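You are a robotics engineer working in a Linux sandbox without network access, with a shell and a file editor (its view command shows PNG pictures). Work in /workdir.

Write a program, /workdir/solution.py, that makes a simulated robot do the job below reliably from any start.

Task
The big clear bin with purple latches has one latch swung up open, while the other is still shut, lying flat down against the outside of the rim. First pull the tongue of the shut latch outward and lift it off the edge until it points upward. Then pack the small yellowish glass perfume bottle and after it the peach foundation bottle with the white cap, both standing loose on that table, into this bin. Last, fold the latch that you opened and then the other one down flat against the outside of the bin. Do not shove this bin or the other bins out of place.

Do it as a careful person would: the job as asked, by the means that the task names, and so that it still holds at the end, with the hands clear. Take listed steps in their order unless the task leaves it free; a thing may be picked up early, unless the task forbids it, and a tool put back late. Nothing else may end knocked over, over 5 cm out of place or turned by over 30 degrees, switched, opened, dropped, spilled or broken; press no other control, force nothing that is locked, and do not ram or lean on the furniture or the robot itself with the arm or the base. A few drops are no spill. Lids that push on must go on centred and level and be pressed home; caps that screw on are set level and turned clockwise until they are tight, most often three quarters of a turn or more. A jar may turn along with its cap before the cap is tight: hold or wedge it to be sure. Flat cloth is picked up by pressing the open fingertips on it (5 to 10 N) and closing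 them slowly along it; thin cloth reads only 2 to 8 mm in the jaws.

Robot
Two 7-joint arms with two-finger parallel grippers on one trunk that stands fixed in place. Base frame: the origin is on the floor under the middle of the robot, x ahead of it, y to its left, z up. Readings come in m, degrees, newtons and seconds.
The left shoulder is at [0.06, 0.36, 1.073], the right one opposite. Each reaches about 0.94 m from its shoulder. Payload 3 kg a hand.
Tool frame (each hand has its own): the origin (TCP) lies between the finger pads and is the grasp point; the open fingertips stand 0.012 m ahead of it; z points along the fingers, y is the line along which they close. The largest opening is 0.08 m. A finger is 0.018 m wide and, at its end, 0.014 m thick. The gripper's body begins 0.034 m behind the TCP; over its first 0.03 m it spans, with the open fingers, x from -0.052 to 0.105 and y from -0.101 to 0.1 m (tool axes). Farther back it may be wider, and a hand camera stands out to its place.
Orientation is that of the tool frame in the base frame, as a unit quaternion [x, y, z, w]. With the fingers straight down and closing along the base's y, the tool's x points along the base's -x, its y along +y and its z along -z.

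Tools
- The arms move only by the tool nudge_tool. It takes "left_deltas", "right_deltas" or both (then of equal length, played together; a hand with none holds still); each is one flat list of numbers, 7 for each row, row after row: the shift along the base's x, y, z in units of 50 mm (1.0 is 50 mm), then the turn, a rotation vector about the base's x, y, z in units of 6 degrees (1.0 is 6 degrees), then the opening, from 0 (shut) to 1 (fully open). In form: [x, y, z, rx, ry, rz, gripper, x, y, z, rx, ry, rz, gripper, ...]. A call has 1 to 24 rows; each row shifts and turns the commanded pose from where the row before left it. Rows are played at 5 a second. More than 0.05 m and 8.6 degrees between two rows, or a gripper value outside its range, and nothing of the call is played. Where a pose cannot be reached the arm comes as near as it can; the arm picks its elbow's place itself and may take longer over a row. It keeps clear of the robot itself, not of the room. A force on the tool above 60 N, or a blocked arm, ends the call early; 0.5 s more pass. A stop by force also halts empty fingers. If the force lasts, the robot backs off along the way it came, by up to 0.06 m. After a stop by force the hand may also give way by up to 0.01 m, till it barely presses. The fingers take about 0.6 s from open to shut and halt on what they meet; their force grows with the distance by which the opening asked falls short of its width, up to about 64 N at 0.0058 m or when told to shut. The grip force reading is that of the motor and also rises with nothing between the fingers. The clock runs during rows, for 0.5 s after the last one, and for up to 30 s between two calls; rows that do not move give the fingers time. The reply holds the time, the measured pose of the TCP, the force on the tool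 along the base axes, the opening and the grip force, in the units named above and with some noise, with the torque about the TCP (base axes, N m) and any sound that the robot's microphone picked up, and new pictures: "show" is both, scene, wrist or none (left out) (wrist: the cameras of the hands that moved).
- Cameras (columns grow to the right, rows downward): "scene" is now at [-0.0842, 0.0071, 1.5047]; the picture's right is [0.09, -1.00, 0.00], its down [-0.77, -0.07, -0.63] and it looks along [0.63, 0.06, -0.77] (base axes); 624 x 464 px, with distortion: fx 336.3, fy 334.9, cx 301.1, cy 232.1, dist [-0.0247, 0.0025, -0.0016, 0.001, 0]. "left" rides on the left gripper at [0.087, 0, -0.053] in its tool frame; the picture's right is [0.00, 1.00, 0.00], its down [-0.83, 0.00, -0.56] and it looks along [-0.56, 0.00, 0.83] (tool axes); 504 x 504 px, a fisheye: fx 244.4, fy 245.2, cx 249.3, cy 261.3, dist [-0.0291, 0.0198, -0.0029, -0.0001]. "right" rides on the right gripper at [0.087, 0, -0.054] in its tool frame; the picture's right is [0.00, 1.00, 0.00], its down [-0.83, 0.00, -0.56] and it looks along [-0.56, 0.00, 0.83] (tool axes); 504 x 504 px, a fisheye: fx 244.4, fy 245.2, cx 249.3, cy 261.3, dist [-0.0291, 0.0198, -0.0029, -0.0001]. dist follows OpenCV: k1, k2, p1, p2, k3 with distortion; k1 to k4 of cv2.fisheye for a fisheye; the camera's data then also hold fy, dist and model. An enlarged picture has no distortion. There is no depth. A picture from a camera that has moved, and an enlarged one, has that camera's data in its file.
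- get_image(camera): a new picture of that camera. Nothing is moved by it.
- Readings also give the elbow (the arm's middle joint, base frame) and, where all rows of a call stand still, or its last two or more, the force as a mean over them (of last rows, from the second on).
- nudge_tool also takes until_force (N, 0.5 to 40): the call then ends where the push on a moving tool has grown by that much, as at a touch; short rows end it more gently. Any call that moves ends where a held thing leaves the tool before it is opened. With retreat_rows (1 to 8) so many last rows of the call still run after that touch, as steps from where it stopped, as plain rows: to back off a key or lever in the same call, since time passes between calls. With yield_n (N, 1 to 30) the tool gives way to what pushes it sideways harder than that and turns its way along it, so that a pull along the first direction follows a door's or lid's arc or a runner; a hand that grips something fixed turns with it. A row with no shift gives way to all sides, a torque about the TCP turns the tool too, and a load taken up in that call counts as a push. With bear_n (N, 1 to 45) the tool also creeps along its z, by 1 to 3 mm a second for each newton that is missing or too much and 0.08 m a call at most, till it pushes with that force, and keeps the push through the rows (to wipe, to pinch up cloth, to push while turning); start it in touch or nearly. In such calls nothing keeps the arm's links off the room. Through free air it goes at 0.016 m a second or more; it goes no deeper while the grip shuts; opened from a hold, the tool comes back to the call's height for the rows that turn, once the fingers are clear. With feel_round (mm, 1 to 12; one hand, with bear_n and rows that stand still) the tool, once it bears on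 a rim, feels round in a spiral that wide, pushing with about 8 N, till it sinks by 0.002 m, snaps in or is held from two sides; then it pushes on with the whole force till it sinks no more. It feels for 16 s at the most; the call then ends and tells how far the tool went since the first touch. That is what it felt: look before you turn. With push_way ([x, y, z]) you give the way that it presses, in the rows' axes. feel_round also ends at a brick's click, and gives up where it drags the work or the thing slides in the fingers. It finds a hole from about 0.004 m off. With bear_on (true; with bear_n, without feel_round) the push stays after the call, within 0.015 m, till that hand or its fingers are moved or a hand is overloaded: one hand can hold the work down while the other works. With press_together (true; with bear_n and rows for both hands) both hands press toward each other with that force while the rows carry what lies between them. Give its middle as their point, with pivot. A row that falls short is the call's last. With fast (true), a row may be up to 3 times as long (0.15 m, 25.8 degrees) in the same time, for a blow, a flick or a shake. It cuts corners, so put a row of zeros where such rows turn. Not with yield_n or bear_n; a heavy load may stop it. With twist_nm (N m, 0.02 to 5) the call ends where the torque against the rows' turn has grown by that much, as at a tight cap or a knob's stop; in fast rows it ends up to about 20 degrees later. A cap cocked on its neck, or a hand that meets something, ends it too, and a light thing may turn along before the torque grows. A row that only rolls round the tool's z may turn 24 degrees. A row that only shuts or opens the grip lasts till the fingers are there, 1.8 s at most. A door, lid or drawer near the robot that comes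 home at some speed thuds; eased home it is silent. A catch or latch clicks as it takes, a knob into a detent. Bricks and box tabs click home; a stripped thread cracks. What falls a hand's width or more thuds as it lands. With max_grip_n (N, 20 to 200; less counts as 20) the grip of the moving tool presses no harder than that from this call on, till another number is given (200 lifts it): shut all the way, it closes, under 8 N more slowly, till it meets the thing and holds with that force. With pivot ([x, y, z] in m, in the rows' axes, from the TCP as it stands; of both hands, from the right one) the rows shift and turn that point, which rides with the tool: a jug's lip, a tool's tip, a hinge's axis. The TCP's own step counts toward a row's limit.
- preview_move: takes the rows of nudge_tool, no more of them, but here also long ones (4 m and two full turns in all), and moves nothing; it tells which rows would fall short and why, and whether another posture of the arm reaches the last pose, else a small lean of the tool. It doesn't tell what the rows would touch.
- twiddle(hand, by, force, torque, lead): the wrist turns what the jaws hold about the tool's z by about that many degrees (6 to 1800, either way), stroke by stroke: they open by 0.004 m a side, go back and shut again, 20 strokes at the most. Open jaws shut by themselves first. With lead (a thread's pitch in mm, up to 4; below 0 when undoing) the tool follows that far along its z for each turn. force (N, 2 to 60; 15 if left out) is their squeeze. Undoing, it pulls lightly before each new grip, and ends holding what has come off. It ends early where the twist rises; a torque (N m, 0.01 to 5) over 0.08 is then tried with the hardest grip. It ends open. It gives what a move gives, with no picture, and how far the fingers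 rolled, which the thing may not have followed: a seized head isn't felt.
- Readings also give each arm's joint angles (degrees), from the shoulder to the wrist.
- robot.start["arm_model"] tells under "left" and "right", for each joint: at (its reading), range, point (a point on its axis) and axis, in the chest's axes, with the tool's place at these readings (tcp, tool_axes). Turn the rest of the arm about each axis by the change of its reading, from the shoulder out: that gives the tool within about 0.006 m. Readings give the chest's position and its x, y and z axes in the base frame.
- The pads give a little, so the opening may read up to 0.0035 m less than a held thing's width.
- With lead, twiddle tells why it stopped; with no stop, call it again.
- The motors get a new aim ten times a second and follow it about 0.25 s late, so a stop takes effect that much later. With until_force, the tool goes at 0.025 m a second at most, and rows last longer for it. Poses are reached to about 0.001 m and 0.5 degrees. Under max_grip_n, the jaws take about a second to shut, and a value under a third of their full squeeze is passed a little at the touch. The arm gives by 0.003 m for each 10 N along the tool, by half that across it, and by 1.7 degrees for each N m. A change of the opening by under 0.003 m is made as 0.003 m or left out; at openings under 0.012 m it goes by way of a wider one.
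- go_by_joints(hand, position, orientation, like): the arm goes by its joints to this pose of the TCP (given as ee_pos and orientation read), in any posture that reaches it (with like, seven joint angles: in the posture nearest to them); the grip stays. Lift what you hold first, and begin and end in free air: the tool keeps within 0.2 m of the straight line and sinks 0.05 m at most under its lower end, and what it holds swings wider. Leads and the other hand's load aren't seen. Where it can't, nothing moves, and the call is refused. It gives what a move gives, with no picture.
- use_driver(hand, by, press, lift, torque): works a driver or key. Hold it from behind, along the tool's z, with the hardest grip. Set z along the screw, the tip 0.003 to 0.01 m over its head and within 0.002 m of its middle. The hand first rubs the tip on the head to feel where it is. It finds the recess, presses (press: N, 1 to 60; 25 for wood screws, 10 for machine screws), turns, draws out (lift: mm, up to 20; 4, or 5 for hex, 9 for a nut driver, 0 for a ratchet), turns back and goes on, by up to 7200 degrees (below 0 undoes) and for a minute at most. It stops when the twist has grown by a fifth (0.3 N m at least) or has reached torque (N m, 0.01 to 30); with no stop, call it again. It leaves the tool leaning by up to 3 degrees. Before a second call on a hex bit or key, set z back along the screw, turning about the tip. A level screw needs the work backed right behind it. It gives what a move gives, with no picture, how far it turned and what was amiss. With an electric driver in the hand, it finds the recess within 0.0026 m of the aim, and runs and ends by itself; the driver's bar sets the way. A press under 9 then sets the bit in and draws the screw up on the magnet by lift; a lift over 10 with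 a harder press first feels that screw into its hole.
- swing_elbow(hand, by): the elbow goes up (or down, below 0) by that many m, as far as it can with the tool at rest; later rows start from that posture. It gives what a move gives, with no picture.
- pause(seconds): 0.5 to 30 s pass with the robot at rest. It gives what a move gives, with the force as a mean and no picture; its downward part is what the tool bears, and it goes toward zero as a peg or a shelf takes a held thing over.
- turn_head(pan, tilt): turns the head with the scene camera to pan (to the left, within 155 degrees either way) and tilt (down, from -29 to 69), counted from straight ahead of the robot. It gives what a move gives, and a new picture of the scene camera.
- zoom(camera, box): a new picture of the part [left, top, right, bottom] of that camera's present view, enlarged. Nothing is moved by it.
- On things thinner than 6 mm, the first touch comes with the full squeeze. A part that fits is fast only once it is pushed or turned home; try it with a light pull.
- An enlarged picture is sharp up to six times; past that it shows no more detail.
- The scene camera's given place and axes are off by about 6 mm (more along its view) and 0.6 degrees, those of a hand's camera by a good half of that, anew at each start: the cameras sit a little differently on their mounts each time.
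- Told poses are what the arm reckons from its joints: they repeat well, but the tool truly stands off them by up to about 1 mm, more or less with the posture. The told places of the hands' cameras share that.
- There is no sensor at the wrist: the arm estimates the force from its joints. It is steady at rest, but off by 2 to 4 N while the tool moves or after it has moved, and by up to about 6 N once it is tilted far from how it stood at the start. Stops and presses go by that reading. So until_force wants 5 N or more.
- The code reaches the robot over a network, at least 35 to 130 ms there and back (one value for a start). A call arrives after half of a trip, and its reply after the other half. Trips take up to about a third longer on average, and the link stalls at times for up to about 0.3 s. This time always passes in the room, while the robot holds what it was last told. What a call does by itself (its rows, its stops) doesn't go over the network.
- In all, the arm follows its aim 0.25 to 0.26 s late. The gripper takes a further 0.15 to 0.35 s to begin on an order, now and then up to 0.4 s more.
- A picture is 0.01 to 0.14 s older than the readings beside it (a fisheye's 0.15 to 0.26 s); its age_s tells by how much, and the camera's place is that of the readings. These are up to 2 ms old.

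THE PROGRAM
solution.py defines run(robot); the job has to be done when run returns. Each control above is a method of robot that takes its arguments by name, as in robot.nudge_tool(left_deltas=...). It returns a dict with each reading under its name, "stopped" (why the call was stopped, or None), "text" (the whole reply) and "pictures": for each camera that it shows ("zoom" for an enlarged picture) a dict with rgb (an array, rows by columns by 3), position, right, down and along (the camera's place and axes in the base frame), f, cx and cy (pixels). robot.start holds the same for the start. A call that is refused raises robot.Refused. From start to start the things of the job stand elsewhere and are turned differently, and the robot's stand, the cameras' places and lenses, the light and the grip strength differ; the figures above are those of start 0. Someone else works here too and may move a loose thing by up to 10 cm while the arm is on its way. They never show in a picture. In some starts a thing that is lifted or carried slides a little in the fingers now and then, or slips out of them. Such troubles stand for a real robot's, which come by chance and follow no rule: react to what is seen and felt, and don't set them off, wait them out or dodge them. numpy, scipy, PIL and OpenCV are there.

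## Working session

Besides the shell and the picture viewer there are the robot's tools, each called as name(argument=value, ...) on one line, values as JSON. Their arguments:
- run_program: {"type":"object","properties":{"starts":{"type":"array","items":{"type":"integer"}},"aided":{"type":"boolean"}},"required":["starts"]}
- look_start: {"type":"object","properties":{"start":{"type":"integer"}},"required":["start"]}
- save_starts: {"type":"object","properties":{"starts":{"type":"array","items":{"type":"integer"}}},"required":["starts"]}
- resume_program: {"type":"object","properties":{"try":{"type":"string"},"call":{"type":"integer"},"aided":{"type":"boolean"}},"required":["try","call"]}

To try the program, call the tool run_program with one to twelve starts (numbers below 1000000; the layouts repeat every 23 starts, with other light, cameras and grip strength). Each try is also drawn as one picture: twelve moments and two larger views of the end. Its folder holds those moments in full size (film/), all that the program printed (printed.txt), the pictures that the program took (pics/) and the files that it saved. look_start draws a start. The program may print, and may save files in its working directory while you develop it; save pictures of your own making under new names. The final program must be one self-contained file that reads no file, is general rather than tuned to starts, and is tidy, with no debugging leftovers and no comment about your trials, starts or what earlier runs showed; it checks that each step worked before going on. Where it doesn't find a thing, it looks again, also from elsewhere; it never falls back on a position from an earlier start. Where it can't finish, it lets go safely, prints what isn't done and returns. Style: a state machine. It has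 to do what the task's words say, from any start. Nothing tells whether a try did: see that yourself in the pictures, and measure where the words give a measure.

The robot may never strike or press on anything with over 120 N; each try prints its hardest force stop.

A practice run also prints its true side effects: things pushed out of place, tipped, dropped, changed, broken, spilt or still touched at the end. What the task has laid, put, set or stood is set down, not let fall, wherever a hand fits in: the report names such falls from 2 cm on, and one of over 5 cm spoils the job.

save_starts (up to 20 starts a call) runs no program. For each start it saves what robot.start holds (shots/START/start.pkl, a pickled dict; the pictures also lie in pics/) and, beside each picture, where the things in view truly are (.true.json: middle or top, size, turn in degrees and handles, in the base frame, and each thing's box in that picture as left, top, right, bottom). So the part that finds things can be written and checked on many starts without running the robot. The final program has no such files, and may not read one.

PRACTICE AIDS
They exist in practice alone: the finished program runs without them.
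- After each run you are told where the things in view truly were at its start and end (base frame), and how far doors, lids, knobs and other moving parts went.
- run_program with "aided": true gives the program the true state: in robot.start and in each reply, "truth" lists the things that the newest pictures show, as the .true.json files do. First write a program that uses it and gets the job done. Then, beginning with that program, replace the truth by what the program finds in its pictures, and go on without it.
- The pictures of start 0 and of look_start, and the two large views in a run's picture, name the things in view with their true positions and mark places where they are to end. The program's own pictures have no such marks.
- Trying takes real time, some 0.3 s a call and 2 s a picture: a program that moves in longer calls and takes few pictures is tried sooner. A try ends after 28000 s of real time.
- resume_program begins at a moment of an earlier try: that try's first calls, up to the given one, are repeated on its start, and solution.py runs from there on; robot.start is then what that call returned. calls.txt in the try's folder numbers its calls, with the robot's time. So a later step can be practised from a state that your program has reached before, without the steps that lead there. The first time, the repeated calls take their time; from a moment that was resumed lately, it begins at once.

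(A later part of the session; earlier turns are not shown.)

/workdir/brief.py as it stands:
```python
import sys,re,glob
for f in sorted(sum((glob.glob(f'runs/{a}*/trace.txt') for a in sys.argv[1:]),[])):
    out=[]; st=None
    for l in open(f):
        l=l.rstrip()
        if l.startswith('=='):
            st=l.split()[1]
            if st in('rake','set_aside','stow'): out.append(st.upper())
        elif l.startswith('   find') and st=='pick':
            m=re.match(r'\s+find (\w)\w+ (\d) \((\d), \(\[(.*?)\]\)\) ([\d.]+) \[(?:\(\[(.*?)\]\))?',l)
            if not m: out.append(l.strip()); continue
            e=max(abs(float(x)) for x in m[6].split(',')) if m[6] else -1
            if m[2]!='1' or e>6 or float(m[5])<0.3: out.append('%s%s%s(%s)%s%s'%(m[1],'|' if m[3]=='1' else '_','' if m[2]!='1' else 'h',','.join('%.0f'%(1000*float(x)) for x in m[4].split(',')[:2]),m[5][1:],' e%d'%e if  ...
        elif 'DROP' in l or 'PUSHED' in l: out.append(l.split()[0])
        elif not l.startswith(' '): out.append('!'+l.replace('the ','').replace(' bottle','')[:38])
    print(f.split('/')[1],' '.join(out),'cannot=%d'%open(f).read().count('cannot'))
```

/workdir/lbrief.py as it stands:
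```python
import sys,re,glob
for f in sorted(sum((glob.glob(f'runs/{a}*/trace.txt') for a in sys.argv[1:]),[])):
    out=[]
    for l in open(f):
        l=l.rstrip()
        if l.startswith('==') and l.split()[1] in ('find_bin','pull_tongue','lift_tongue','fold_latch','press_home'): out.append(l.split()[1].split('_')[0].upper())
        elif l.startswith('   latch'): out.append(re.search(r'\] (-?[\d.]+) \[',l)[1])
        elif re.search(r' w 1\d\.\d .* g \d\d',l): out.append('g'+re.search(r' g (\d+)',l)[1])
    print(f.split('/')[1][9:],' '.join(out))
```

run_program(starts=[6905,6910,6912,6913,6915,6916,6917,6918,6919,6921,6922,6902])

```text
start 6905: the program ran to its end; ended at 478 s after 344 calls; force stops 0; side effects: none; picture: runs/040_start6905/film.png
truly, at the start (base frame, m): purple bin latch middle [0.726, 0.125, 0.91], turned to 0.0 degrees (shut 0.0, open 180.0); slim perfume bottle middle [0.792, -0.26, 0.786], turned -115.0 degrees; brow kit bin middle [0.71, 0.313, 0.831], turned 5.0 degrees; peach foundation bottle middle [0.833, -0.167, 0.8], turned 17.0 degrees; purple bin latch middle [0.694, 0.5, 0.927], turned to 180.0 degrees (shut 0.0, open 180.0); cream brow kit middle [0.664, 0.374, 0.787], turned 112.0 degrees; mascara bag middle [0.649, 0.391, 0.763], turned 96.0 degrees
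truly, at the end (base frame, m): purple bin latch middle [0.722, 0.126, 0.91], turned to 0.0 degrees (shut 0.0, open 180.0); slim perfume bottle middle [0.73, 0.37, 0.838], turned 12.0 degrees; brow kit bin middle [0.708, 0.313, 0.831], turned 4.0 degrees; peach foundation bottle middle [0.659, 0.373, 0.852], turned 60.0 degrees; purple bin latch middle [0.694, 0.5, 0.91], turned to 0.0 degrees (shut 0.0, open 180.0)
truly, parts that move: purple bin latch turns from 0 (shut) to 180 (open) degrees: 0 at the start, 0 to 0 on the way, 0 at the end; purple bin latch turns from 0 (shut) to 180 (open) degrees: 180 at the start, -0 to 180 on the way, 0 at the end; purple bin latch turns from 0 (shut) to 180 (open) degrees: 0 at the start, 0 to 0 on the way, 0 at the end; purple bin latch turns from 0 (shut) to 180 (open) degrees: 0.4 at the start, 0.4 to 0.4 on the way, 0.4 at the end; purple bin latch turns from 0 (shut) to 180 (open) degrees: 16.7 at the start, 16.7 to 16.7 on the way, 16.7 at the end; purple bin latch turns from 0 (shut) to 180 (open) degrees: 12.1 at the start, 0 to 180 on the way, 0 at the end; purple bin latch turns from 0 (shut) to 180 (open) degrees: 180 at the start, 7.7 to 180 on the way, 7.7 at the end; purple bin latch turns from 0 (shut) to 180 (open) degrees: 8.9 at the start, -0 to 8.9 on the way, 0 at the end
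Done.

start 6910: the program ran to its end; ended at 446 s after 330 calls; force stops 0; side effects: none; picture: runs/040_start6910/film.png
truly, at the start (base frame, m): purple bin latch middle [0.642, 0.02, 0.899], turned to 0.0 degrees (shut 0.0, open 180.0); slim perfume bottle middle [0.709, -0.191, 0.775], turned -105.0 degrees; brow kit bin middle [0.636, 0.208, 0.82], turned 2.0 degrees; peach foundation bottle middle [0.587, -0.37, 0.789], turned -44.0 degrees; purple bin latch middle [0.63, 0.396, 0.916], turned to 180.0 degrees (shut 0.0, open 180.0)
truly, at the end (base frame, m): purple bin latch middle [0.641, 0.02, 0.899], turned to 0.0 degrees (shut 0.0, open 180.0); slim perfume bottle middle [0.662, 0.261, 0.827], turned -39.0 degrees; brow kit bin middle [0.636, 0.208, 0.82], turned 2.0 degrees; peach foundation bottle middle [0.592, 0.268, 0.841], turned -8.0 degrees; purple bin latch middle [0.63, 0.396, 0.899], turned to 0.0 degrees (shut 0.0, open 180.0); wand concealer bag middle [0.442, 0.795, 0.881], turned -5.0 degrees; wand concealer bag middle [0.394, 0.697, 0.825], turned 159.0 degrees; wand concealer bag middle [0.556, 0.706, 0.888], turned -28.0 degrees; wand concealer bag middle [0.417, 0.82, 0.847], turned 171.0 degrees; lip balm bag middle [0.253, 0.657, 0.777], turned 177.0 degrees
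truly, parts that move: purple bin latch turns from 0 (shut) to 180 (open) degrees: 0 at the start, 0 to 180 on the way, 13.4 at the end; purple bin latch turns from 0 (shut) to 180 (open) degrees: 180 at the start, -0 to 180 on the way, 0 at the end; purple bin latch turns from 0 (shut) to 180 (open) degrees: 10.4 at the start, -0 to 10.4 on the way, 0 at the end
Done.

start 6912: the program ran to its end; ended at 671 s after 475 calls; force stops 0; side effects: none; picture: runs/040_start6912/film.png
truly, at the start (base frame, m): purple bin latch middle [0.757, 0.0, 0.915], turned to 0.0 degrees (shut 0.0, open 180.0); slim perfume bottle middle [0.621, -0.497, 0.792], turned 75.0 degrees; brow kit bin middle [0.768, 0.187, 0.837], turned -4.0 degrees; peach foundation bottle middle [0.719, -0.408, 0.806], turned -81.0 degrees; purple bin latch middle [0.78, 0.375, 0.932], turned to 180.0 degrees (shut 0.0, open 180.0); mascara bag middle [0.71, 0.107, 0.805], turned 83.0 degrees; cream brow kit middle [0.732, 0.254, 0.793], turned 104.0 degrees
truly, at the end (base frame, m): purple bin latch middle [0.756, -0.001, 0.915], turned to 0.0 degrees (shut 0.0, open 180.0); slim perfume bottle middle [0.802, 0.238, 0.844], turned -173.0 degrees; brow kit bin middle [0.768, 0.187, 0.837], turned -4.0 degrees; peach foundation bottle middle [0.735, 0.254, 0.858], turned -54.0 degrees; purple bin latch middle [0.78, 0.375, 0.915], turned to 0.0 degrees (shut 0.0, open 180.0); wand concealer bag middle [0.2, 0.751, 0.916], turned 10.0 degrees; wand concealer bag middle [0.195, 0.749, 0.88], turned 101.0 degrees; wand concealer bag middle [0.262, 0.752, 0.843], turned 9.0 degrees; wand concealer bag middle [0.504, 0.775, 0.897], turned -5.0 degrees; wand concealer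 bag middle [0.456, 0.678, 0.841], turned 159.0 degrees; wand concealer bag middle [0.181, 0.772, 0.844], turned 174.0 degrees; lip balm bag middle [0.315, 0.637, 0.794], turned 177.0 degrees; wand concealer bag middle [0.321, 0.711, 0.799], turned -92.0 degrees; wand concealer bag middle [0.361, 0.717, 0.802], turned -52.0 degrees; wand concealer bag middle [0.478, 0.801, 0.863], turned 171.0 degrees; lip balm bag middle [0.15, 0.674, 0.81], turned -6.0 degrees
truly, parts that move: purple bin latch turns from 0 (shut) to 180 (open) degrees: 0 at the start, 0 to 180 on the way, 14.1 at the end; purple bin latch turns from 0 (shut) to 180 (open) degrees: 180 at the start, -0 to 180 on the way, 0 at the end; purple bin latch turns from 0 (shut) to 180 (open) degrees: 0 at the start, 0 to 0.4 on the way, 0.4 at the end; purple bin latch turns from 0 (shut) to 180 (open) degrees: 180 at the start, 12.4 to 180 on the way, 12.4 at the end; purple bin latch turns from 0 (shut) to 180 (open) degrees: 10.6 at the start, 10.6 to 10.6 on the way, 10.6 at the end; purple bin latch turns from 0 (shut) to 180 (open) degrees: -0 at the start, -0 to -0 on the way, 0 at the end; purple bin latch turns from 0 (shut) to 180 (open) degrees: 0 at the start, 0 to 0 on the way, 0 at the end
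STOW: the perfume bottle is not in the fingers
Done.

start 6913: the program ran to its end; ended at 397 s after 290 calls; force stops 0; side effects: none; picture: runs/040_start6913/film.png
truly, at the start (base frame, m): purple bin latch middle [0.691, 0.099, 0.916], turned to 0.0 degrees (shut 0.0, open 180.0); slim perfume bottle middle [0.718, 0.002, 0.793], turned 134.0 degrees; brow kit bin middle [0.674, 0.286, 0.838], turned 5.0 degrees; peach foundation bottle middle [0.547, -0.059, 0.807], turned 6.0 degrees; purple bin latch middle [0.657, 0.474, 0.933], turned to 180.0 degrees (shut 0.0, open 180.0); cream brow kit middle [0.628, 0.347, 0.794], turned 113.0 degrees; mascara bag middle [0.629, 0.198, 0.806], turned 92.0 degrees; mascara bag middle [0.612, 0.364, 0.77], turned 96.0 degrees
truly, at the end (base frame, m): purple bin latch middle [0.691, 0.102, 0.916], turned to 0.0 degrees (shut 0.0, open 180.0); slim perfume bottle middle [0.7, 0.342, 0.845], turned 60.0 degrees; brow kit bin middle [0.673, 0.289, 0.838], turned 5.0 degrees; peach foundation bottle middle [0.626, 0.346, 0.859], turned 44.0 degrees; purple bin latch middle [0.655, 0.477, 0.916], turned to 0.0 degrees (shut 0.0, open 180.0); wand concealer bag middle [0.449, 0.757, 0.905], turned -19.0 degrees; wand concealer bag middle [0.323, 0.828, 0.898], turned 4.0 degrees; wand concealer bag middle [0.29, 0.724, 0.843], turned 168.0 degrees; wand concealer bag middle [0.414, 0.733, 0.849], turned 4.0 degrees; wand concealer bag middle [0.293, 0.849, 0.864], turned 180.0 degrees; wand concealer bag middle [0.442, 0.851, 0.888], turned -145.0 degrees; wand concealer bag middle [0.026, 0.757, 0.917], turned 19.0 degrees; lip balm bag middle [0.389, 0.739, 0.811], turned 100.0 degrees
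truly, parts that move: purple bin latch turns from 0 (shut) to 180 (open) degrees: 0 at the start, 0 to 0 on the way, -0 at the end; purple bin latch turns from 0 (shut) to 180 (open) degrees: 180 at the start, 180 to 180 on the way, 180 at the end; purple bin latch turns from 0 (shut) to 180 (open) degrees: 0.2 at the start, 0.2 to 0.2 on the way, 0.2 at the end; purple bin latch turns from 0 (shut) to 180 (open) degrees: 29.3 at the start, 14.3 to 180 on the way, 14.3 at the end; purple bin latch turns from 0 (shut) to 180 (open) degrees: 180 at the start, 19.9 to 180 on the way, 19.9 at the end; purple bin latch turns from 0 (shut) to 180 (open) degrees: 11.3 at the start, -0 to 11.3 on the way, 0 at the end; purple bin latch turns from 0 (shut) to 180 (open) degrees: 11.4 at the start, 11.4 to 11.4 on the way, 11.4 at the end; purple bin latch turns from 0 (shut) to 180 (open) degrees: 0 at the start, 0 to 0 on the way, 0 at the end
Done.

start 6915: the program ran to its end; ended at 492 s after 343 calls; force stops 0; side effects: none; picture: runs/040_start6915/film.png
truly, at the start (base frame, m): purple bin latch middle [0.654, 0.014, 0.911], turned to 0.0 degrees (shut 0.0, open 180.0); slim perfume bottle middle [0.564, -0.407, 0.787], turned -80.0 degrees; brow kit bin middle [0.67, 0.201, 0.832], turned -5.0 degrees; peach foundation bottle middle [0.765, -0.323, 0.801], turned -171.0 degrees; purple bin latch middle [0.685, 0.388, 0.928], turned to 180.0 degrees (shut 0.0, open 180.0); cream brow kit middle [0.635, 0.269, 0.788], turned 103.0 degrees
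truly, at the end (base frame, m): purple bin latch middle [0.657, 0.018, 0.911], turned to 0.0 degrees (shut 0.0, open 180.0); slim perfume bottle middle [0.705, 0.254, 0.839], turned -99.0 degrees; brow kit bin middle [0.672, 0.205, 0.832], turned -5.0 degrees; peach foundation bottle middle [0.635, 0.272, 0.853], turned -141.0 degrees; purple bin latch middle [0.687, 0.393, 0.911], turned to 0.0 degrees (shut 0.0, open 180.0); wand concealer bag middle [0.232, 0.758, 0.839], turned 9.0 degrees; wand concealer bag middle [0.292, 0.718, 0.794], turned -92.0 degrees; lip balm bag middle [0.219, 0.662, 0.791], turned -52.0 degrees
truly, parts that move: purple bin latch turns from 0 (shut) to 180 (open) degrees: 0 at the start, 0 to 0 on the way, 0 at the end; purple bin latch turns from 0 (shut) to 180 (open) degrees: 180 at the start, 180 to 180 on the way, 180 at the end; purple bin latch turns from 0 (shut) to 180 (open) degrees: 0 at the start, 0 to 0 on the way, 0 at the end; purple bin latch turns from 0 (shut) to 180 (open) degrees: 180 at the start, 180 to 180 on the way, 180 at the end; purple bin latch turns from 0 (shut) to 180 (open) degrees: 0.3 at the start, 0.3 to 0.3 on the way, 0.3 at the end; purple bin latch turns from 0 (shut) to 180 (open) degrees: 27.4 at the start, 27.4 to 122.9 on the way, 122.9 at the end; purple bin latch turns from 0 (shut) to 180 (open) degrees: 180 at the start, 11.1 to 180 on the way, 11.1 at the end; purple bin latch turns from 0 (shut) to 180 (open) degrees: 180 at the start, 0 to 180 on the way, 0 at the end
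Done.

start 6916: the program ran to its end; ended at 438 s after 317 calls; force stops 0; side effects: none; picture: runs/040_start6916/film.png
truly, at the start (base frame, m): purple bin latch middle [0.693, 0.134, 0.909], turned to 0.0 degrees (shut 0.0, open 180.0); slim perfume bottle middle [0.61, -0.303, 0.786], turned 156.0 degrees; brow kit bin middle [0.682, 0.322, 0.831], turned 3.0 degrees; peach foundation bottle middle [0.562, -0.211, 0.8], turned 1.0 degrees; purple bin latch middle [0.67, 0.509, 0.926], turned to 180.0 degrees (shut 0.0, open 180.0); cream brow kit middle [0.638, 0.384, 0.787], turned 111.0 degrees; mascara bag middle [0.623, 0.401, 0.763], turned 94.0 degrees; cream brow kit middle [0.709, 0.378, 0.787], turned 115.0 degrees; mascara bag middle [0.634, 0.235, 0.799], turned 90.0 degrees; navy brow kit middle [0.719, 0.229, 0.823], turned 111.0 degrees
truly, at the end (base frame, m): purple bin latch middle [0.695, 0.135, 0.909], turned to 0.0 degrees (shut 0.0, open 180.0); slim perfume bottle middle [0.711, 0.378, 0.838], turned -106.0 degrees; brow kit bin middle [0.682, 0.323, 0.831], turned 4.0 degrees; peach foundation bottle middle [0.637, 0.384, 0.852], turned 51.0 degrees; purple bin latch middle [0.67, 0.51, 0.909], turned to 0.0 degrees (shut 0.0, open 180.0)
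truly, parts that move: purple bin latch turns from 0 (shut) to 180 (open) degrees: 0 at the start, 0 to 0 on the way, 0 at the end; purple bin latch turns from 0 (shut) to 180 (open) degrees: 180 at the start, 180 to 180 on the way, 180 at the end; purple bin latch turns from 0 (shut) to 180 (open) degrees: 180 at the start, -0 to 180 on the way, 0 at the end; purple bin latch turns from 0 (shut) to 180 (open) degrees: 0.6 at the start, 0.6 to 0.6 on the way, 0.6 at the end; purple bin latch turns from 0 (shut) to 180 (open) degrees: 16.7 at the start, 0 to 180 on the way, 0 at the end; purple bin latch turns from 0 (shut) to 180 (open) degrees: 10.4 at the start, -0 to 10.4 on the way, 0 at the end; purple bin latch turns from 0 (shut) to 180 (open) degrees: 180 at the start, 11.2 to 180 on the way, 11.2 at the end
Done.

start 6917: the program ran to its end; ended at 1288 s after 838 calls; force stops 0; side effects: none; picture: runs/040_start6917/film.png
truly, at the start (base frame, m): purple bin latch middle [0.728, 0.08, 0.906], turned to 0.0 degrees (shut 0.0, open 180.0); slim perfume bottle middle [0.647, -0.033, 0.782], turned -28.0 degrees; brow kit bin middle [0.735, 0.268, 0.827], turned -2.0 degrees; peach foundation bottle middle [0.645, -0.298, 0.796], turned 135.0 degrees; purple bin latch middle [0.743, 0.455, 0.923], turned to 180.0 degrees (shut 0.0, open 180.0)
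truly, at the end (base frame, m): purple bin latch middle [0.727, 0.081, 0.906], turned to 0.0 degrees (shut 0.0, open 180.0); slim perfume bottle middle [0.767, 0.321, 0.834], turned 179.0 degrees; brow kit bin middle [0.735, 0.269, 0.827], turned -2.0 degrees; peach foundation bottle middle [0.697, 0.333, 0.848], turned -47.0 degrees; purple bin latch middle [0.743, 0.457, 0.906], turned to 0.0 degrees (shut 0.0, open 180.0); wand concealer bag middle [0.155, 0.819, 0.907], turned 11.0 degrees; wand concealer bag middle [0.412, 0.751, 0.832], turned 161.0 degrees; wand concealer bag middle [0.15, 0.817, 0.871], turned 102.0 degrees; wand concealer bag middle [0.458, 0.85, 0.888], turned -4.0 degrees; wand concealer bag middle [0.216, 0.821, 0.834], turned 10.0 degrees; lip balm bag middle [0.272, 0.707, 0.784], turned 178.0 degrees
truly, parts that move: purple bin latch turns from 0 (shut) to 180 (open) degrees: 0 at the start, 0 to 0 on the way, 0 at the end; purple bin latch turns from 0 (shut) to 180 (open) degrees: 180 at the start, 180 to 180 on the way, 180 at the end; purple bin latch turns from 0 (shut) to 180 (open) degrees: 0.2 at the start, 0.2 to 0.2 on the way, 0.2 at the end; purple bin latch turns from 0 (shut) to 180 (open) degrees: 25.1 at the start, 0 to 25.1 on the way, 0 at the end; purple bin latch turns from 0 (shut) to 180 (open) degrees: 180 at the start, -0 to 180 on the way, 0 at the end; purple bin latch turns from 0 (shut) to 180 (open) degrees: 28.6 at the start, 11.6 to 180 on the way, 11.6 at the end; purple bin latch turns from 0 (shut) to 180 (open) degrees: 180 at the start, 180 to 180 on the way, 180 at the end; purple bin latch turns from 0 (shut) to 180 (open) degrees: 11.1 at the start, 7.5 to 11.1 on the way, 7.5 at the end
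STOW: the perfume bottle is not in the fingers
STOW: the foundation bottle is not in the fingers
PICK: the foundation bottle seems to have moved
RAKE: the foundation bottle does not come along
SET_ASIDE: the foundation bottle is not in the fingers
Done.

start 6918: the program ran to its end; ended at 812 s after 623 calls; force stops 0; side effects: none; picture: runs/040_start6918/film.png
truly, at the start (base frame, m): purple bin latch middle [0.722, 0.104, 0.914], turned to 0.0 degrees (shut 0.0, open 180.0); slim perfume bottle middle [0.836, -0.3, 0.791], turned -16.0 degrees; brow kit bin middle [0.718, 0.292, 0.836], turned 1.0 degrees; peach foundation bottle middle [0.671, -0.248, 0.805], turned 68.0 degrees; purple bin latch middle [0.713, 0.48, 0.931], turned to 180.0 degrees (shut 0.0, open 180.0); brick lipstick middle [0.78, -0.398, 0.82], turned 87.0 degrees; brick lipstick middle [0.807, -0.403, 0.835], turned 21.0 degrees
truly, at the end (base frame, m): purple bin latch middle [0.724, 0.104, 0.914], turned to 0.0 degrees (shut 0.0, open 180.0); slim perfume bottle middle [0.746, 0.347, 0.843], turned -66.0 degrees; brow kit bin middle [0.718, 0.292, 0.836], turned 2.0 degrees; peach foundation bottle middle [0.673, 0.354, 0.857], turned -98.0 degrees; purple bin latch middle [0.712, 0.48, 0.914], turned to 0.0 degrees (shut 0.0, open 180.0); wand concealer bag middle [0.363, 0.754, 0.84], turned 165.0 degrees; wand concealer bag middle [0.402, 0.855, 0.896], turned 0.0 degrees; lip balm bag middle [0.226, 0.701, 0.793], turned -178.0 degrees; wand concealer bag middle [0.374, 0.878, 0.862], turned 176.0 degrees
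truly, parts that move: purple bin latch turns from 0 (shut) to 180 (open) degrees: 0 at the start, 0 to 0 on the way, 0 at the end; purple bin latch turns from 0 (shut) to 180 (open) degrees: 180 at the start, 180 to 180 on the way, 180 at the end; purple bin latch turns from 0 (shut) to 180 (open) degrees: -0 at the start, -0 to -0 on the way, -0 at the end; purple bin latch turns from 0 (shut) to 180 (open) degrees: 0.1 at the start, 0 to 180 on the way, 0 at the end; purple bin latch turns from 0 (shut) to 180 (open) degrees: 180 at the start, 180 to 180 on the way, 180 at the end; purple bin latch turns from 0 (shut) to 180 (open) degrees: 22.6 at the start, 22.6 to 22.6 on the way, 22.6 at the end; purple bin latch turns from 0 (shut) to 180 (open) degrees: 180 at the start, 17.3 to 180 on the way, 17.3 at the end; purple bin latch turns from 0 (shut) to 180 (open) degrees: 11.1 at the start, 11.1 to 11.1 on the way, 11.1 at the end
PICK: the right hand did not get through: stopped in row 8 (right hand): the force on the tool changed by as much as was asked; the commanded pose now lies on the row's line, as far along as the tool got
SET_ASIDE: the perfume bottle is not in the fingers
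PICK: the right hand did not get through: stopped in row 8 (right hand): the force on the tool changed by as much as was asked; the commanded pose now lies on the row's line, as far along as the tool got
PICK: the right hand did not get through: stopped in row 6 (right hand): the force on the tool changed by as much as was asked; the commanded pose now lies on the row's line, as far along as the tool got
PICK: the right hand did not get through: stopped in row 6 (right hand): the force on the tool changed by as much as was asked; the commanded pose now lies on the row's line, as far along as the tool got
PICK: the right hand did not get through: stopped in row 12 (right hand): the force on the tool changed by as much as was asked; the commanded pose now lies on the row's line, as far along as the tool got
PICK: the right hand did not get through: stopped in row 11 (right hand): the force on the tool changed by as much as was asked; the commanded pose now lies on the row's line, as far along as the tool got
PICK: the perfume bottle seems to have moved
PICK: the right hand did not get through: stopped in row 11 (right hand): the force on the tool changed by as much as was asked; the commanded pose now lies on the row's line, as far along as the tool got
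PICK: the right hand did not get through: stopped in row 11 (right hand): the force on the tool changed by as much as was asked; the commanded pose now lies on the row's line, as far along as the tool got
Done.

start 6919: the program ran to its end; ended at 456 s after 344 calls; force stops 0; side effects: none; picture: runs/040_start6919/film.png
truly, at the start (base frame, m): purple bin latch middle [0.64, 0.071, 0.909], turned to 0.0 degrees (shut 0.0, open 180.0); slim perfume bottle middle [0.646, -0.31, 0.786], turned 153.0 degrees; brow kit bin middle [0.668, 0.257, 0.831], turned -8.0 degrees; peach foundation bottle middle [0.806, -0.096, 0.8], turned -9.0 degrees; purple bin latch middle [0.695, 0.443, 0.926], turned to 180.0 degrees (shut 0.0, open 180.0); cream brow kit middle [0.637, 0.327, 0.787], turned 99.0 degrees; mascara bag middle [0.603, 0.182, 0.799], turned 79.0 degrees; mascara bag middle [0.626, 0.347, 0.763], turned 82.0 degrees; navy brow kit middle [0.685, 0.159, 0.823], turned 100.0 degrees; mascara bag middle [0.602, 0.184, 0.763], turned 81.0 degrees; cream brow kit middle [0.706, 0.306, 0.787], turned 103.0 degrees
truly, at the end (base frame, m): purple bin latch middle [0.641, 0.073, 0.909], turned to 0.0 degrees (shut 0.0, open 180.0); slim perfume bottle middle [0.703, 0.306, 0.838], turned -153.0 degrees; brow kit bin middle [0.668, 0.259, 0.831], turned -8.0 degrees; peach foundation bottle middle [0.633, 0.326, 0.852], turned 28.0 degrees; purple bin latch middle [0.695, 0.445, 0.909], turned to 0.0 degrees (shut 0.0, open 180.0)
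truly, parts that move: purple bin latch turns from 0 (shut) to 180 (open) degrees: 0 at the start, 0 to 0 on the way, 0 at the end; purple bin latch turns from 0 (shut) to 180 (open) degrees: 180 at the start, 180 to 180 on the way, 180 at the end; purple bin latch turns from 0 (shut) to 180 (open) degrees: 0.6 at the start, 0.6 to 0.6 on the way, 0.6 at the end; purple bin latch turns from 0 (shut) to 180 (open) degrees: 21.7 at the start, 11.4 to 180 on the way, 11.4 at the end; purple bin latch turns from 0 (shut) to 180 (open) degrees: 180 at the start, 180 to 180 on the way, 180 at the end; purple bin latch turns from 0 (shut) to 180 (open) degrees: 10.5 at the start, -0 to 10.5 on the way, 0 at the end; purple bin latch turns from 0 (shut) to 180 (open) degrees: 180 at the start, -0 to 180 on the way, 0 at the end; purple bin latch turns from 0 (shut) to 180 (open) degrees: 180 at the start, 11.4 to 180 on the way, 11.4 at the end
Done.

start 6921: the program ran to its end; ended at 443 s after 319 calls; force stops 0; side effects: none; picture: runs/040_start6921/film.png
truly, at the start (base frame, m): purple bin latch middle [0.634, 0.113, 0.918], turned to 0.0 degrees (shut 0.0, open 180.0); slim perfume bottle middle [0.667, -0.311, 0.795], turned -68.0 degrees; brow kit bin middle [0.647, 0.3, 0.84], turned -4.0 degrees; peach foundation bottle middle [0.537, -0.322, 0.809], turned 46.0 degrees; purple bin latch middle [0.66, 0.488, 0.935], turned to 180.0 degrees (shut 0.0, open 180.0); cream brow kit middle [0.611, 0.367, 0.796], turned 104.0 degrees; mascara bag middle [0.588, 0.22, 0.808], turned 83.0 degrees; mascara bag middle [0.598, 0.387, 0.772], turned 87.0 degrees; navy brow kit middle [0.672, 0.204, 0.832], turned 104.0 degrees
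truly, at the end (base frame, m): purple bin latch middle [0.635, 0.113, 0.918], turned to 0.0 degrees (shut 0.0, open 180.0); slim perfume bottle middle [0.676, 0.353, 0.847], turned 26.0 degrees; brow kit bin middle [0.647, 0.301, 0.84], turned -4.0 degrees; peach foundation bottle middle [0.61, 0.366, 0.861], turned -109.0 degrees; purple bin latch middle [0.659, 0.488, 0.918], turned to 0.0 degrees (shut 0.0, open 180.0); wand concealer bag middle [0.38, 0.827, 0.9], turned -1.0 degrees; wand concealer bag middle [0.499, 0.746, 0.907], turned -24.0 degrees; wand concealer bag middle [0.338, 0.727, 0.844], turned 164.0 degrees; wand concealer bag middle [0.462, 0.726, 0.851], turned -1.0 degrees; wand concealer bag middle [0.353, 0.851, 0.866], turned 175.0 degrees; wand concealer bag middle [0.14, 0.788, 0.846], turned 12.0 degrees; wand concealer bag middle [0.241, 0.76, 0.805], turned -49.0 degrees; wand concealer bag middle [0.501, 0.84, 0.89], turned -150.0 degrees; lip balm bag middle [0.438, 0.733, 0.813], turned 95.0 degrees
truly, parts that move: purple bin latch turns from 0 (shut) to 180 (open) degrees: 0 at the start, 0 to 0.2 on the way, 0.2 at the end; purple bin latch turns from 0 (shut) to 180 (open) degrees: 180 at the start, 21.5 to 180 on the way, 21.5 at the end; purple bin latch turns from 0 (shut) to 180 (open) degrees: 20 at the start, -0 to 180 on the way, 0 at the end; purple bin latch turns from 0 (shut) to 180 (open) degrees: 12.9 at the start, -0 to 12.9 on the way, 0 at the end
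Done.

start 6922: the program ran to its end; ended at 423 s after 318 calls; force stops 0; side effects: none; picture: runs/040_start6922/film.png
truly, at the start (base frame, m): purple bin latch middle [0.603, 0.075, 0.914], turned to 0.0 degrees (shut 0.0, open 180.0); slim perfume bottle middle [0.577, -0.243, 0.791], turned 6.0 degrees; brow kit bin middle [0.639, 0.26, 0.836], turned -11.0 degrees; peach foundation bottle middle [0.652, -0.276, 0.805], turned -170.0 degrees; purple bin latch middle [0.674, 0.445, 0.931], turned to 180.0 degrees (shut 0.0, open 180.0); mascara bag middle [0.571, 0.188, 0.804], turned 76.0 degrees; cream brow kit middle [0.611, 0.331, 0.792], turned 97.0 degrees; navy brow kit middle [0.652, 0.161, 0.828], turned 97.0 degrees; brick lipstick middle [0.789, -0.361, 0.836], turned 22.0 degrees; brick lipstick middle [0.762, -0.356, 0.82], turned 88.0 degrees; mascara bag middle [0.601, 0.352, 0.768], turned 80.0 degrees; cream brow kit middle [0.679, 0.307, 0.792], turned 100.0 degrees; mascara bag middle [0.57, 0.189, 0.768], turned 79.0 degrees; brick lipstick middle [0.817, -0.346, 0.814], turned 22.0 degrees; mascara bag middle [0.675, 0.166, 0.804], turned 80.0 degrees; cream brow kit middle [0.951, -0.223, 0.845], turned 1.0 degrees
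truly, at the end (base frame, m): purple bin latch middle [0.603, 0.076, 0.914], turned to 0.0 degrees (shut 0.0, open 180.0); slim perfume bottle middle [0.673, 0.307, 0.843], turned 66.0 degrees; brow kit bin middle [0.639, 0.26, 0.836], turned -11.0 degrees; peach foundation bottle middle [0.61, 0.33, 0.857], turned -125.0 degrees; purple bin latch middle [0.674, 0.445, 0.914], turned to 0.0 degrees (shut 0.0, open 180.0); wand concealer bag middle [0.06, 0.832, 0.915], turned 16.0 degrees
truly, parts that move: purple bin latch turns from 0 (shut) to 180 (open) degrees: 0 at the start, 0 to 0.6 on the way, 0.6 at the end; purple bin latch turns from 0 (shut) to 180 (open) degrees: 180 at the start, -0 to 180 on the way, 0 at the end; purple bin latch turns from 0 (shut) to 180 (open) degrees: 17 at the start, -0 to 180 on the way, 0 at the end
Done.

start 6902: the program ran to its end; ended at 350 s after 267 calls; force stops 0; side effects: none; picture: runs/040_start6902/film.png
truly, at the start (base frame, m): purple bin latch middle [0.502, -0.427, 0.917], turned to 0.0 degrees (shut 0.0, open 180.0); slim perfume bottle middle [0.391, -0.733, 0.794], turned -149.0 degrees; brow kit bin middle [0.645, -0.305, 0.839], turned -50.0 degrees; peach foundation bottle middle [0.252, -0.697, 0.808], turned -75.0 degrees; purple bin latch middle [0.789, -0.184, 0.934], turned to 180.0 degrees (shut 0.0, open 180.0)
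truly, at the end (base frame, m): purple bin latch middle [0.5, -0.427, 0.917], turned to 0.0 degrees (shut 0.0, open 180.0); slim perfume bottle middle [0.7, -0.294, 0.846], turned -81.0 degrees; brow kit bin middle [0.644, -0.306, 0.839], turned -50.0 degrees; peach foundation bottle middle [0.663, -0.234, 0.86], turned -17.0 degrees; purple bin latch middle [0.788, -0.185, 0.917], turned to 0.0 degrees (shut 0.0, open 180.0)
truly, parts that move: purple bin latch turns from 0 (shut) to 180 (open) degrees: 0 at the start, 0 to 0.3 on the way, 0.3 at the end; purple bin latch turns from 0 (shut) to 180 (open) degrees: 180 at the start, 180 to 180 on the way, 180 at the end; purple bin latch turns from 0 (shut) to 180 (open) degrees: 39.9 at the start, -0 to 180 on the way, 0 at the end; purple bin latch turns from 0 (shut) to 180 (open) degrees: 10.4 at the start, 10.4 to 10.4 on the way, 10.4 at the end; purple bin latch turns from 0 (shut) to 180 (open) degrees: 180 at the start, 16.7 to 180 on the way, 16.7 at the end; purple bin latch turns from 0 (shut) to 180 (open) degrees: 10.9 at the start, 10.9 to 10.9 on the way, 10.9 at the end; purple bin latch turns from 0 (shut) to 180 (open) degrees: 0 at the start, 0 to 0 on the way, 0 at the end; purple bin latch turns from 0 (shut) to 180 (open) degrees: 10.7 at the start, 2.9 to 10.7 on the way, 2.9 at the end
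Done.
```

```bash
cd /workdir && python3 lbrief.py 040; python3 brief.py 040 | cut -c1-600
```

```text
6902 FIND 180.0 0.2 PULL -0.9 37.0 LIFT 179.5 FOLD 179.3 g17 g47 -0.7 FOLD 179.8 g17 g49 0.4
6905 FIND 180.0 1.0 PULL 0.2 12.2 LIFT 180.4 FOLD 180.3 g19 g48 -0.5 FOLD 179.6 g18 g49 -0.8
6910 FIND 180.4 1.3 PULL 1.1 17.6 LIFT 181.1 FOLD 181.0 g19 g32 -0.2 FOLD 181.0 g19 g32 0.1
6912 FIND 180.9 1.4 PULL 1.3 24.4 LIFT 181.6 FIND 179.9 180.8 FOLD 180.9 g18 g43 1.1 FOLD 179.9 g20 g43 -0.3
6913 FIND 180.1 1.1 PULL 0.2 29.5 LIFT 180.3 FOLD 180.8 g30 g50 -0.3 FOLD 179.5 g23 g59 -0.2
6915 FIND 181.5 1.2 PULL 0.5 27.8 LIFT 180.6 FOLD 180.5 g19 g35 0.1 FOLD 181.3 g19 g34 0.2
6916 FIND 180.2 0.6 PULL -0.1 16.0 LIFT 181.3 FOLD 179.9 g22 g60 -0.5 FOLD 179.1 g21 g59 -0.5
6917 FIND 181.4 0.9 PULL -0.1 27.9 LIFT 180.3 FIND 180.3 180.0 FIND 180.5 180.7 FOLD 181.2 g20 g42 0.4 FOLD 180.9 g21 g42 -0.9
6918 FIND 180.0 1.3 PULL -0.1 17.2 LIFT 181.2 FOLD 179.8 g16 g28 -0.3 FOLD 179.8 g16 g26 -0.5
6919 FIND 180.1 2.1 PULL 1.6 23.3 LIFT 180.3 FOLD 179.8 g18 g37 0.5 FOLD 180.2 g18 g37 -0.6
6921 FIND 180.2 1.5 PULL 1.4 21.0 LIFT 181.0 FOLD 180.7 g18 g30 0.4 FOLD 180.1 g18 g31 -0.6
6922 FIND 179.2 1.5 PULL 1.4 17.6 LIFT 181.0 FOLD 180.5 g16 g43 0.5 FOLD 179.6 g18 g43 -0.9
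040_start6902 p|(389,-734).84 STOW f|(249,-698).69 STOW !Done. cannot=1
040_start6905 p|(792,-261).76 SET_ASIDE p|(707,-49).74 STOW f|(833,-169).79 SET_ASIDE f|(708,-27).69 STOW !Done. cannot=0
040_start6910 p|(708,-192).90 STOW f|(587,-370).91 SET_ASIDE f|(650,-134).91 STOW !Done. cannot=0
040_start6912 p|(621,-499).91 SET_ASIDE p|(684,-94).87 STOW !STOW: perfume is not in fingers p_(705,-148).76 SET_ASIDE p_(784,-251).76 SET_ASIDE p|(686,-92).89 STOW f|(719,-409).89 SET_ASIDE f|(683,-96).82 STOW !Done. cannot=0
040_start6913 p|(719,1).81 STOW f|(548,-61).88 STOW !Done. cannot=0
040_start6915 p|(565,-407).89 SET_ASIDE p|(677,-99).84 STOW f|(766,-323).91 SET_ASIDE f|(679,-97).91 STOW !Done. cannot=0
040_start6916 p|(609,-302).88 SET_ASIDE p|(707,-57).90 STOW f|(561,-211).86 STOW !Done. cannot=0
040_start6917 p|(648,-33).81 STOW !STOW: perfume is not in fingers p_(614,-105).72 RAKE p_(664,-124).75 RAKE p_(729,-131).76 SET_ASIDE p_(767,-254).70 SET_ASIDE p|(700,-50).85 STOW f|(645,-298).79 SET_ASIDE f|(700,-72).79 STOW !STOW: foundation is not in fingers f_(788,-108).59 RAKE f_(757,-163).46 SET_ASIDE f_(752,-280).62 find foun 1 None 0.00 [] !PICK: foundation seems to have moved f_(827,-271).70 RAKE !RAKE: foundation does not come along f_(827,-271).69 RAKE f_(788,-278).66 SET_ASIDE !SET_ASIDE: foundation is not in finger f_(718,-126).54 SET_ASIDE f_(721,-252).60 SET_ASIDE f|(701,-68).8
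040_start6918 p|(835,-300).80 !PICK: right hand did not get through:  p|(836,-299).82 SET_ASIDE !SET_ASIDE: perfume is not in fingers p|(838,-304).76 !PICK: right hand did not get through:  p|(839,-304).77 !PICK: right hand did not get through:  p|(838,-304).75 !PICK: right hand did not get through:  p|(838,-304).76 !PICK: right hand did not get through:  p|(838,-303).76 p|h(839,-300).21 !PICK: right hand did not get through:  p|(838,-303).75 p|h(832,-273).02 !PICK: perfume seems to have moved p|(838,-303).75 !PICK: right hand did not get through:  p|(838,-303).76 !PICK: right hand did not get
040_start6919 p|(648,-311).91 SET_ASIDE p|(666,-81).85 STOW f|(808,-96).88 SET_ASIDE f|(688,-77).85 STOW !Done. cannot=0
040_start6921 p|(667,-313).91 SET_ASIDE p|(719,-40).86 STOW f|(537,-324).78 STOW !Done. cannot=0
040_start6922 p|(578,-245).84 STOW f|(652,-277).91 SET_ASIDE f|(682,-94).88 STOW !Done. cannot=0
```

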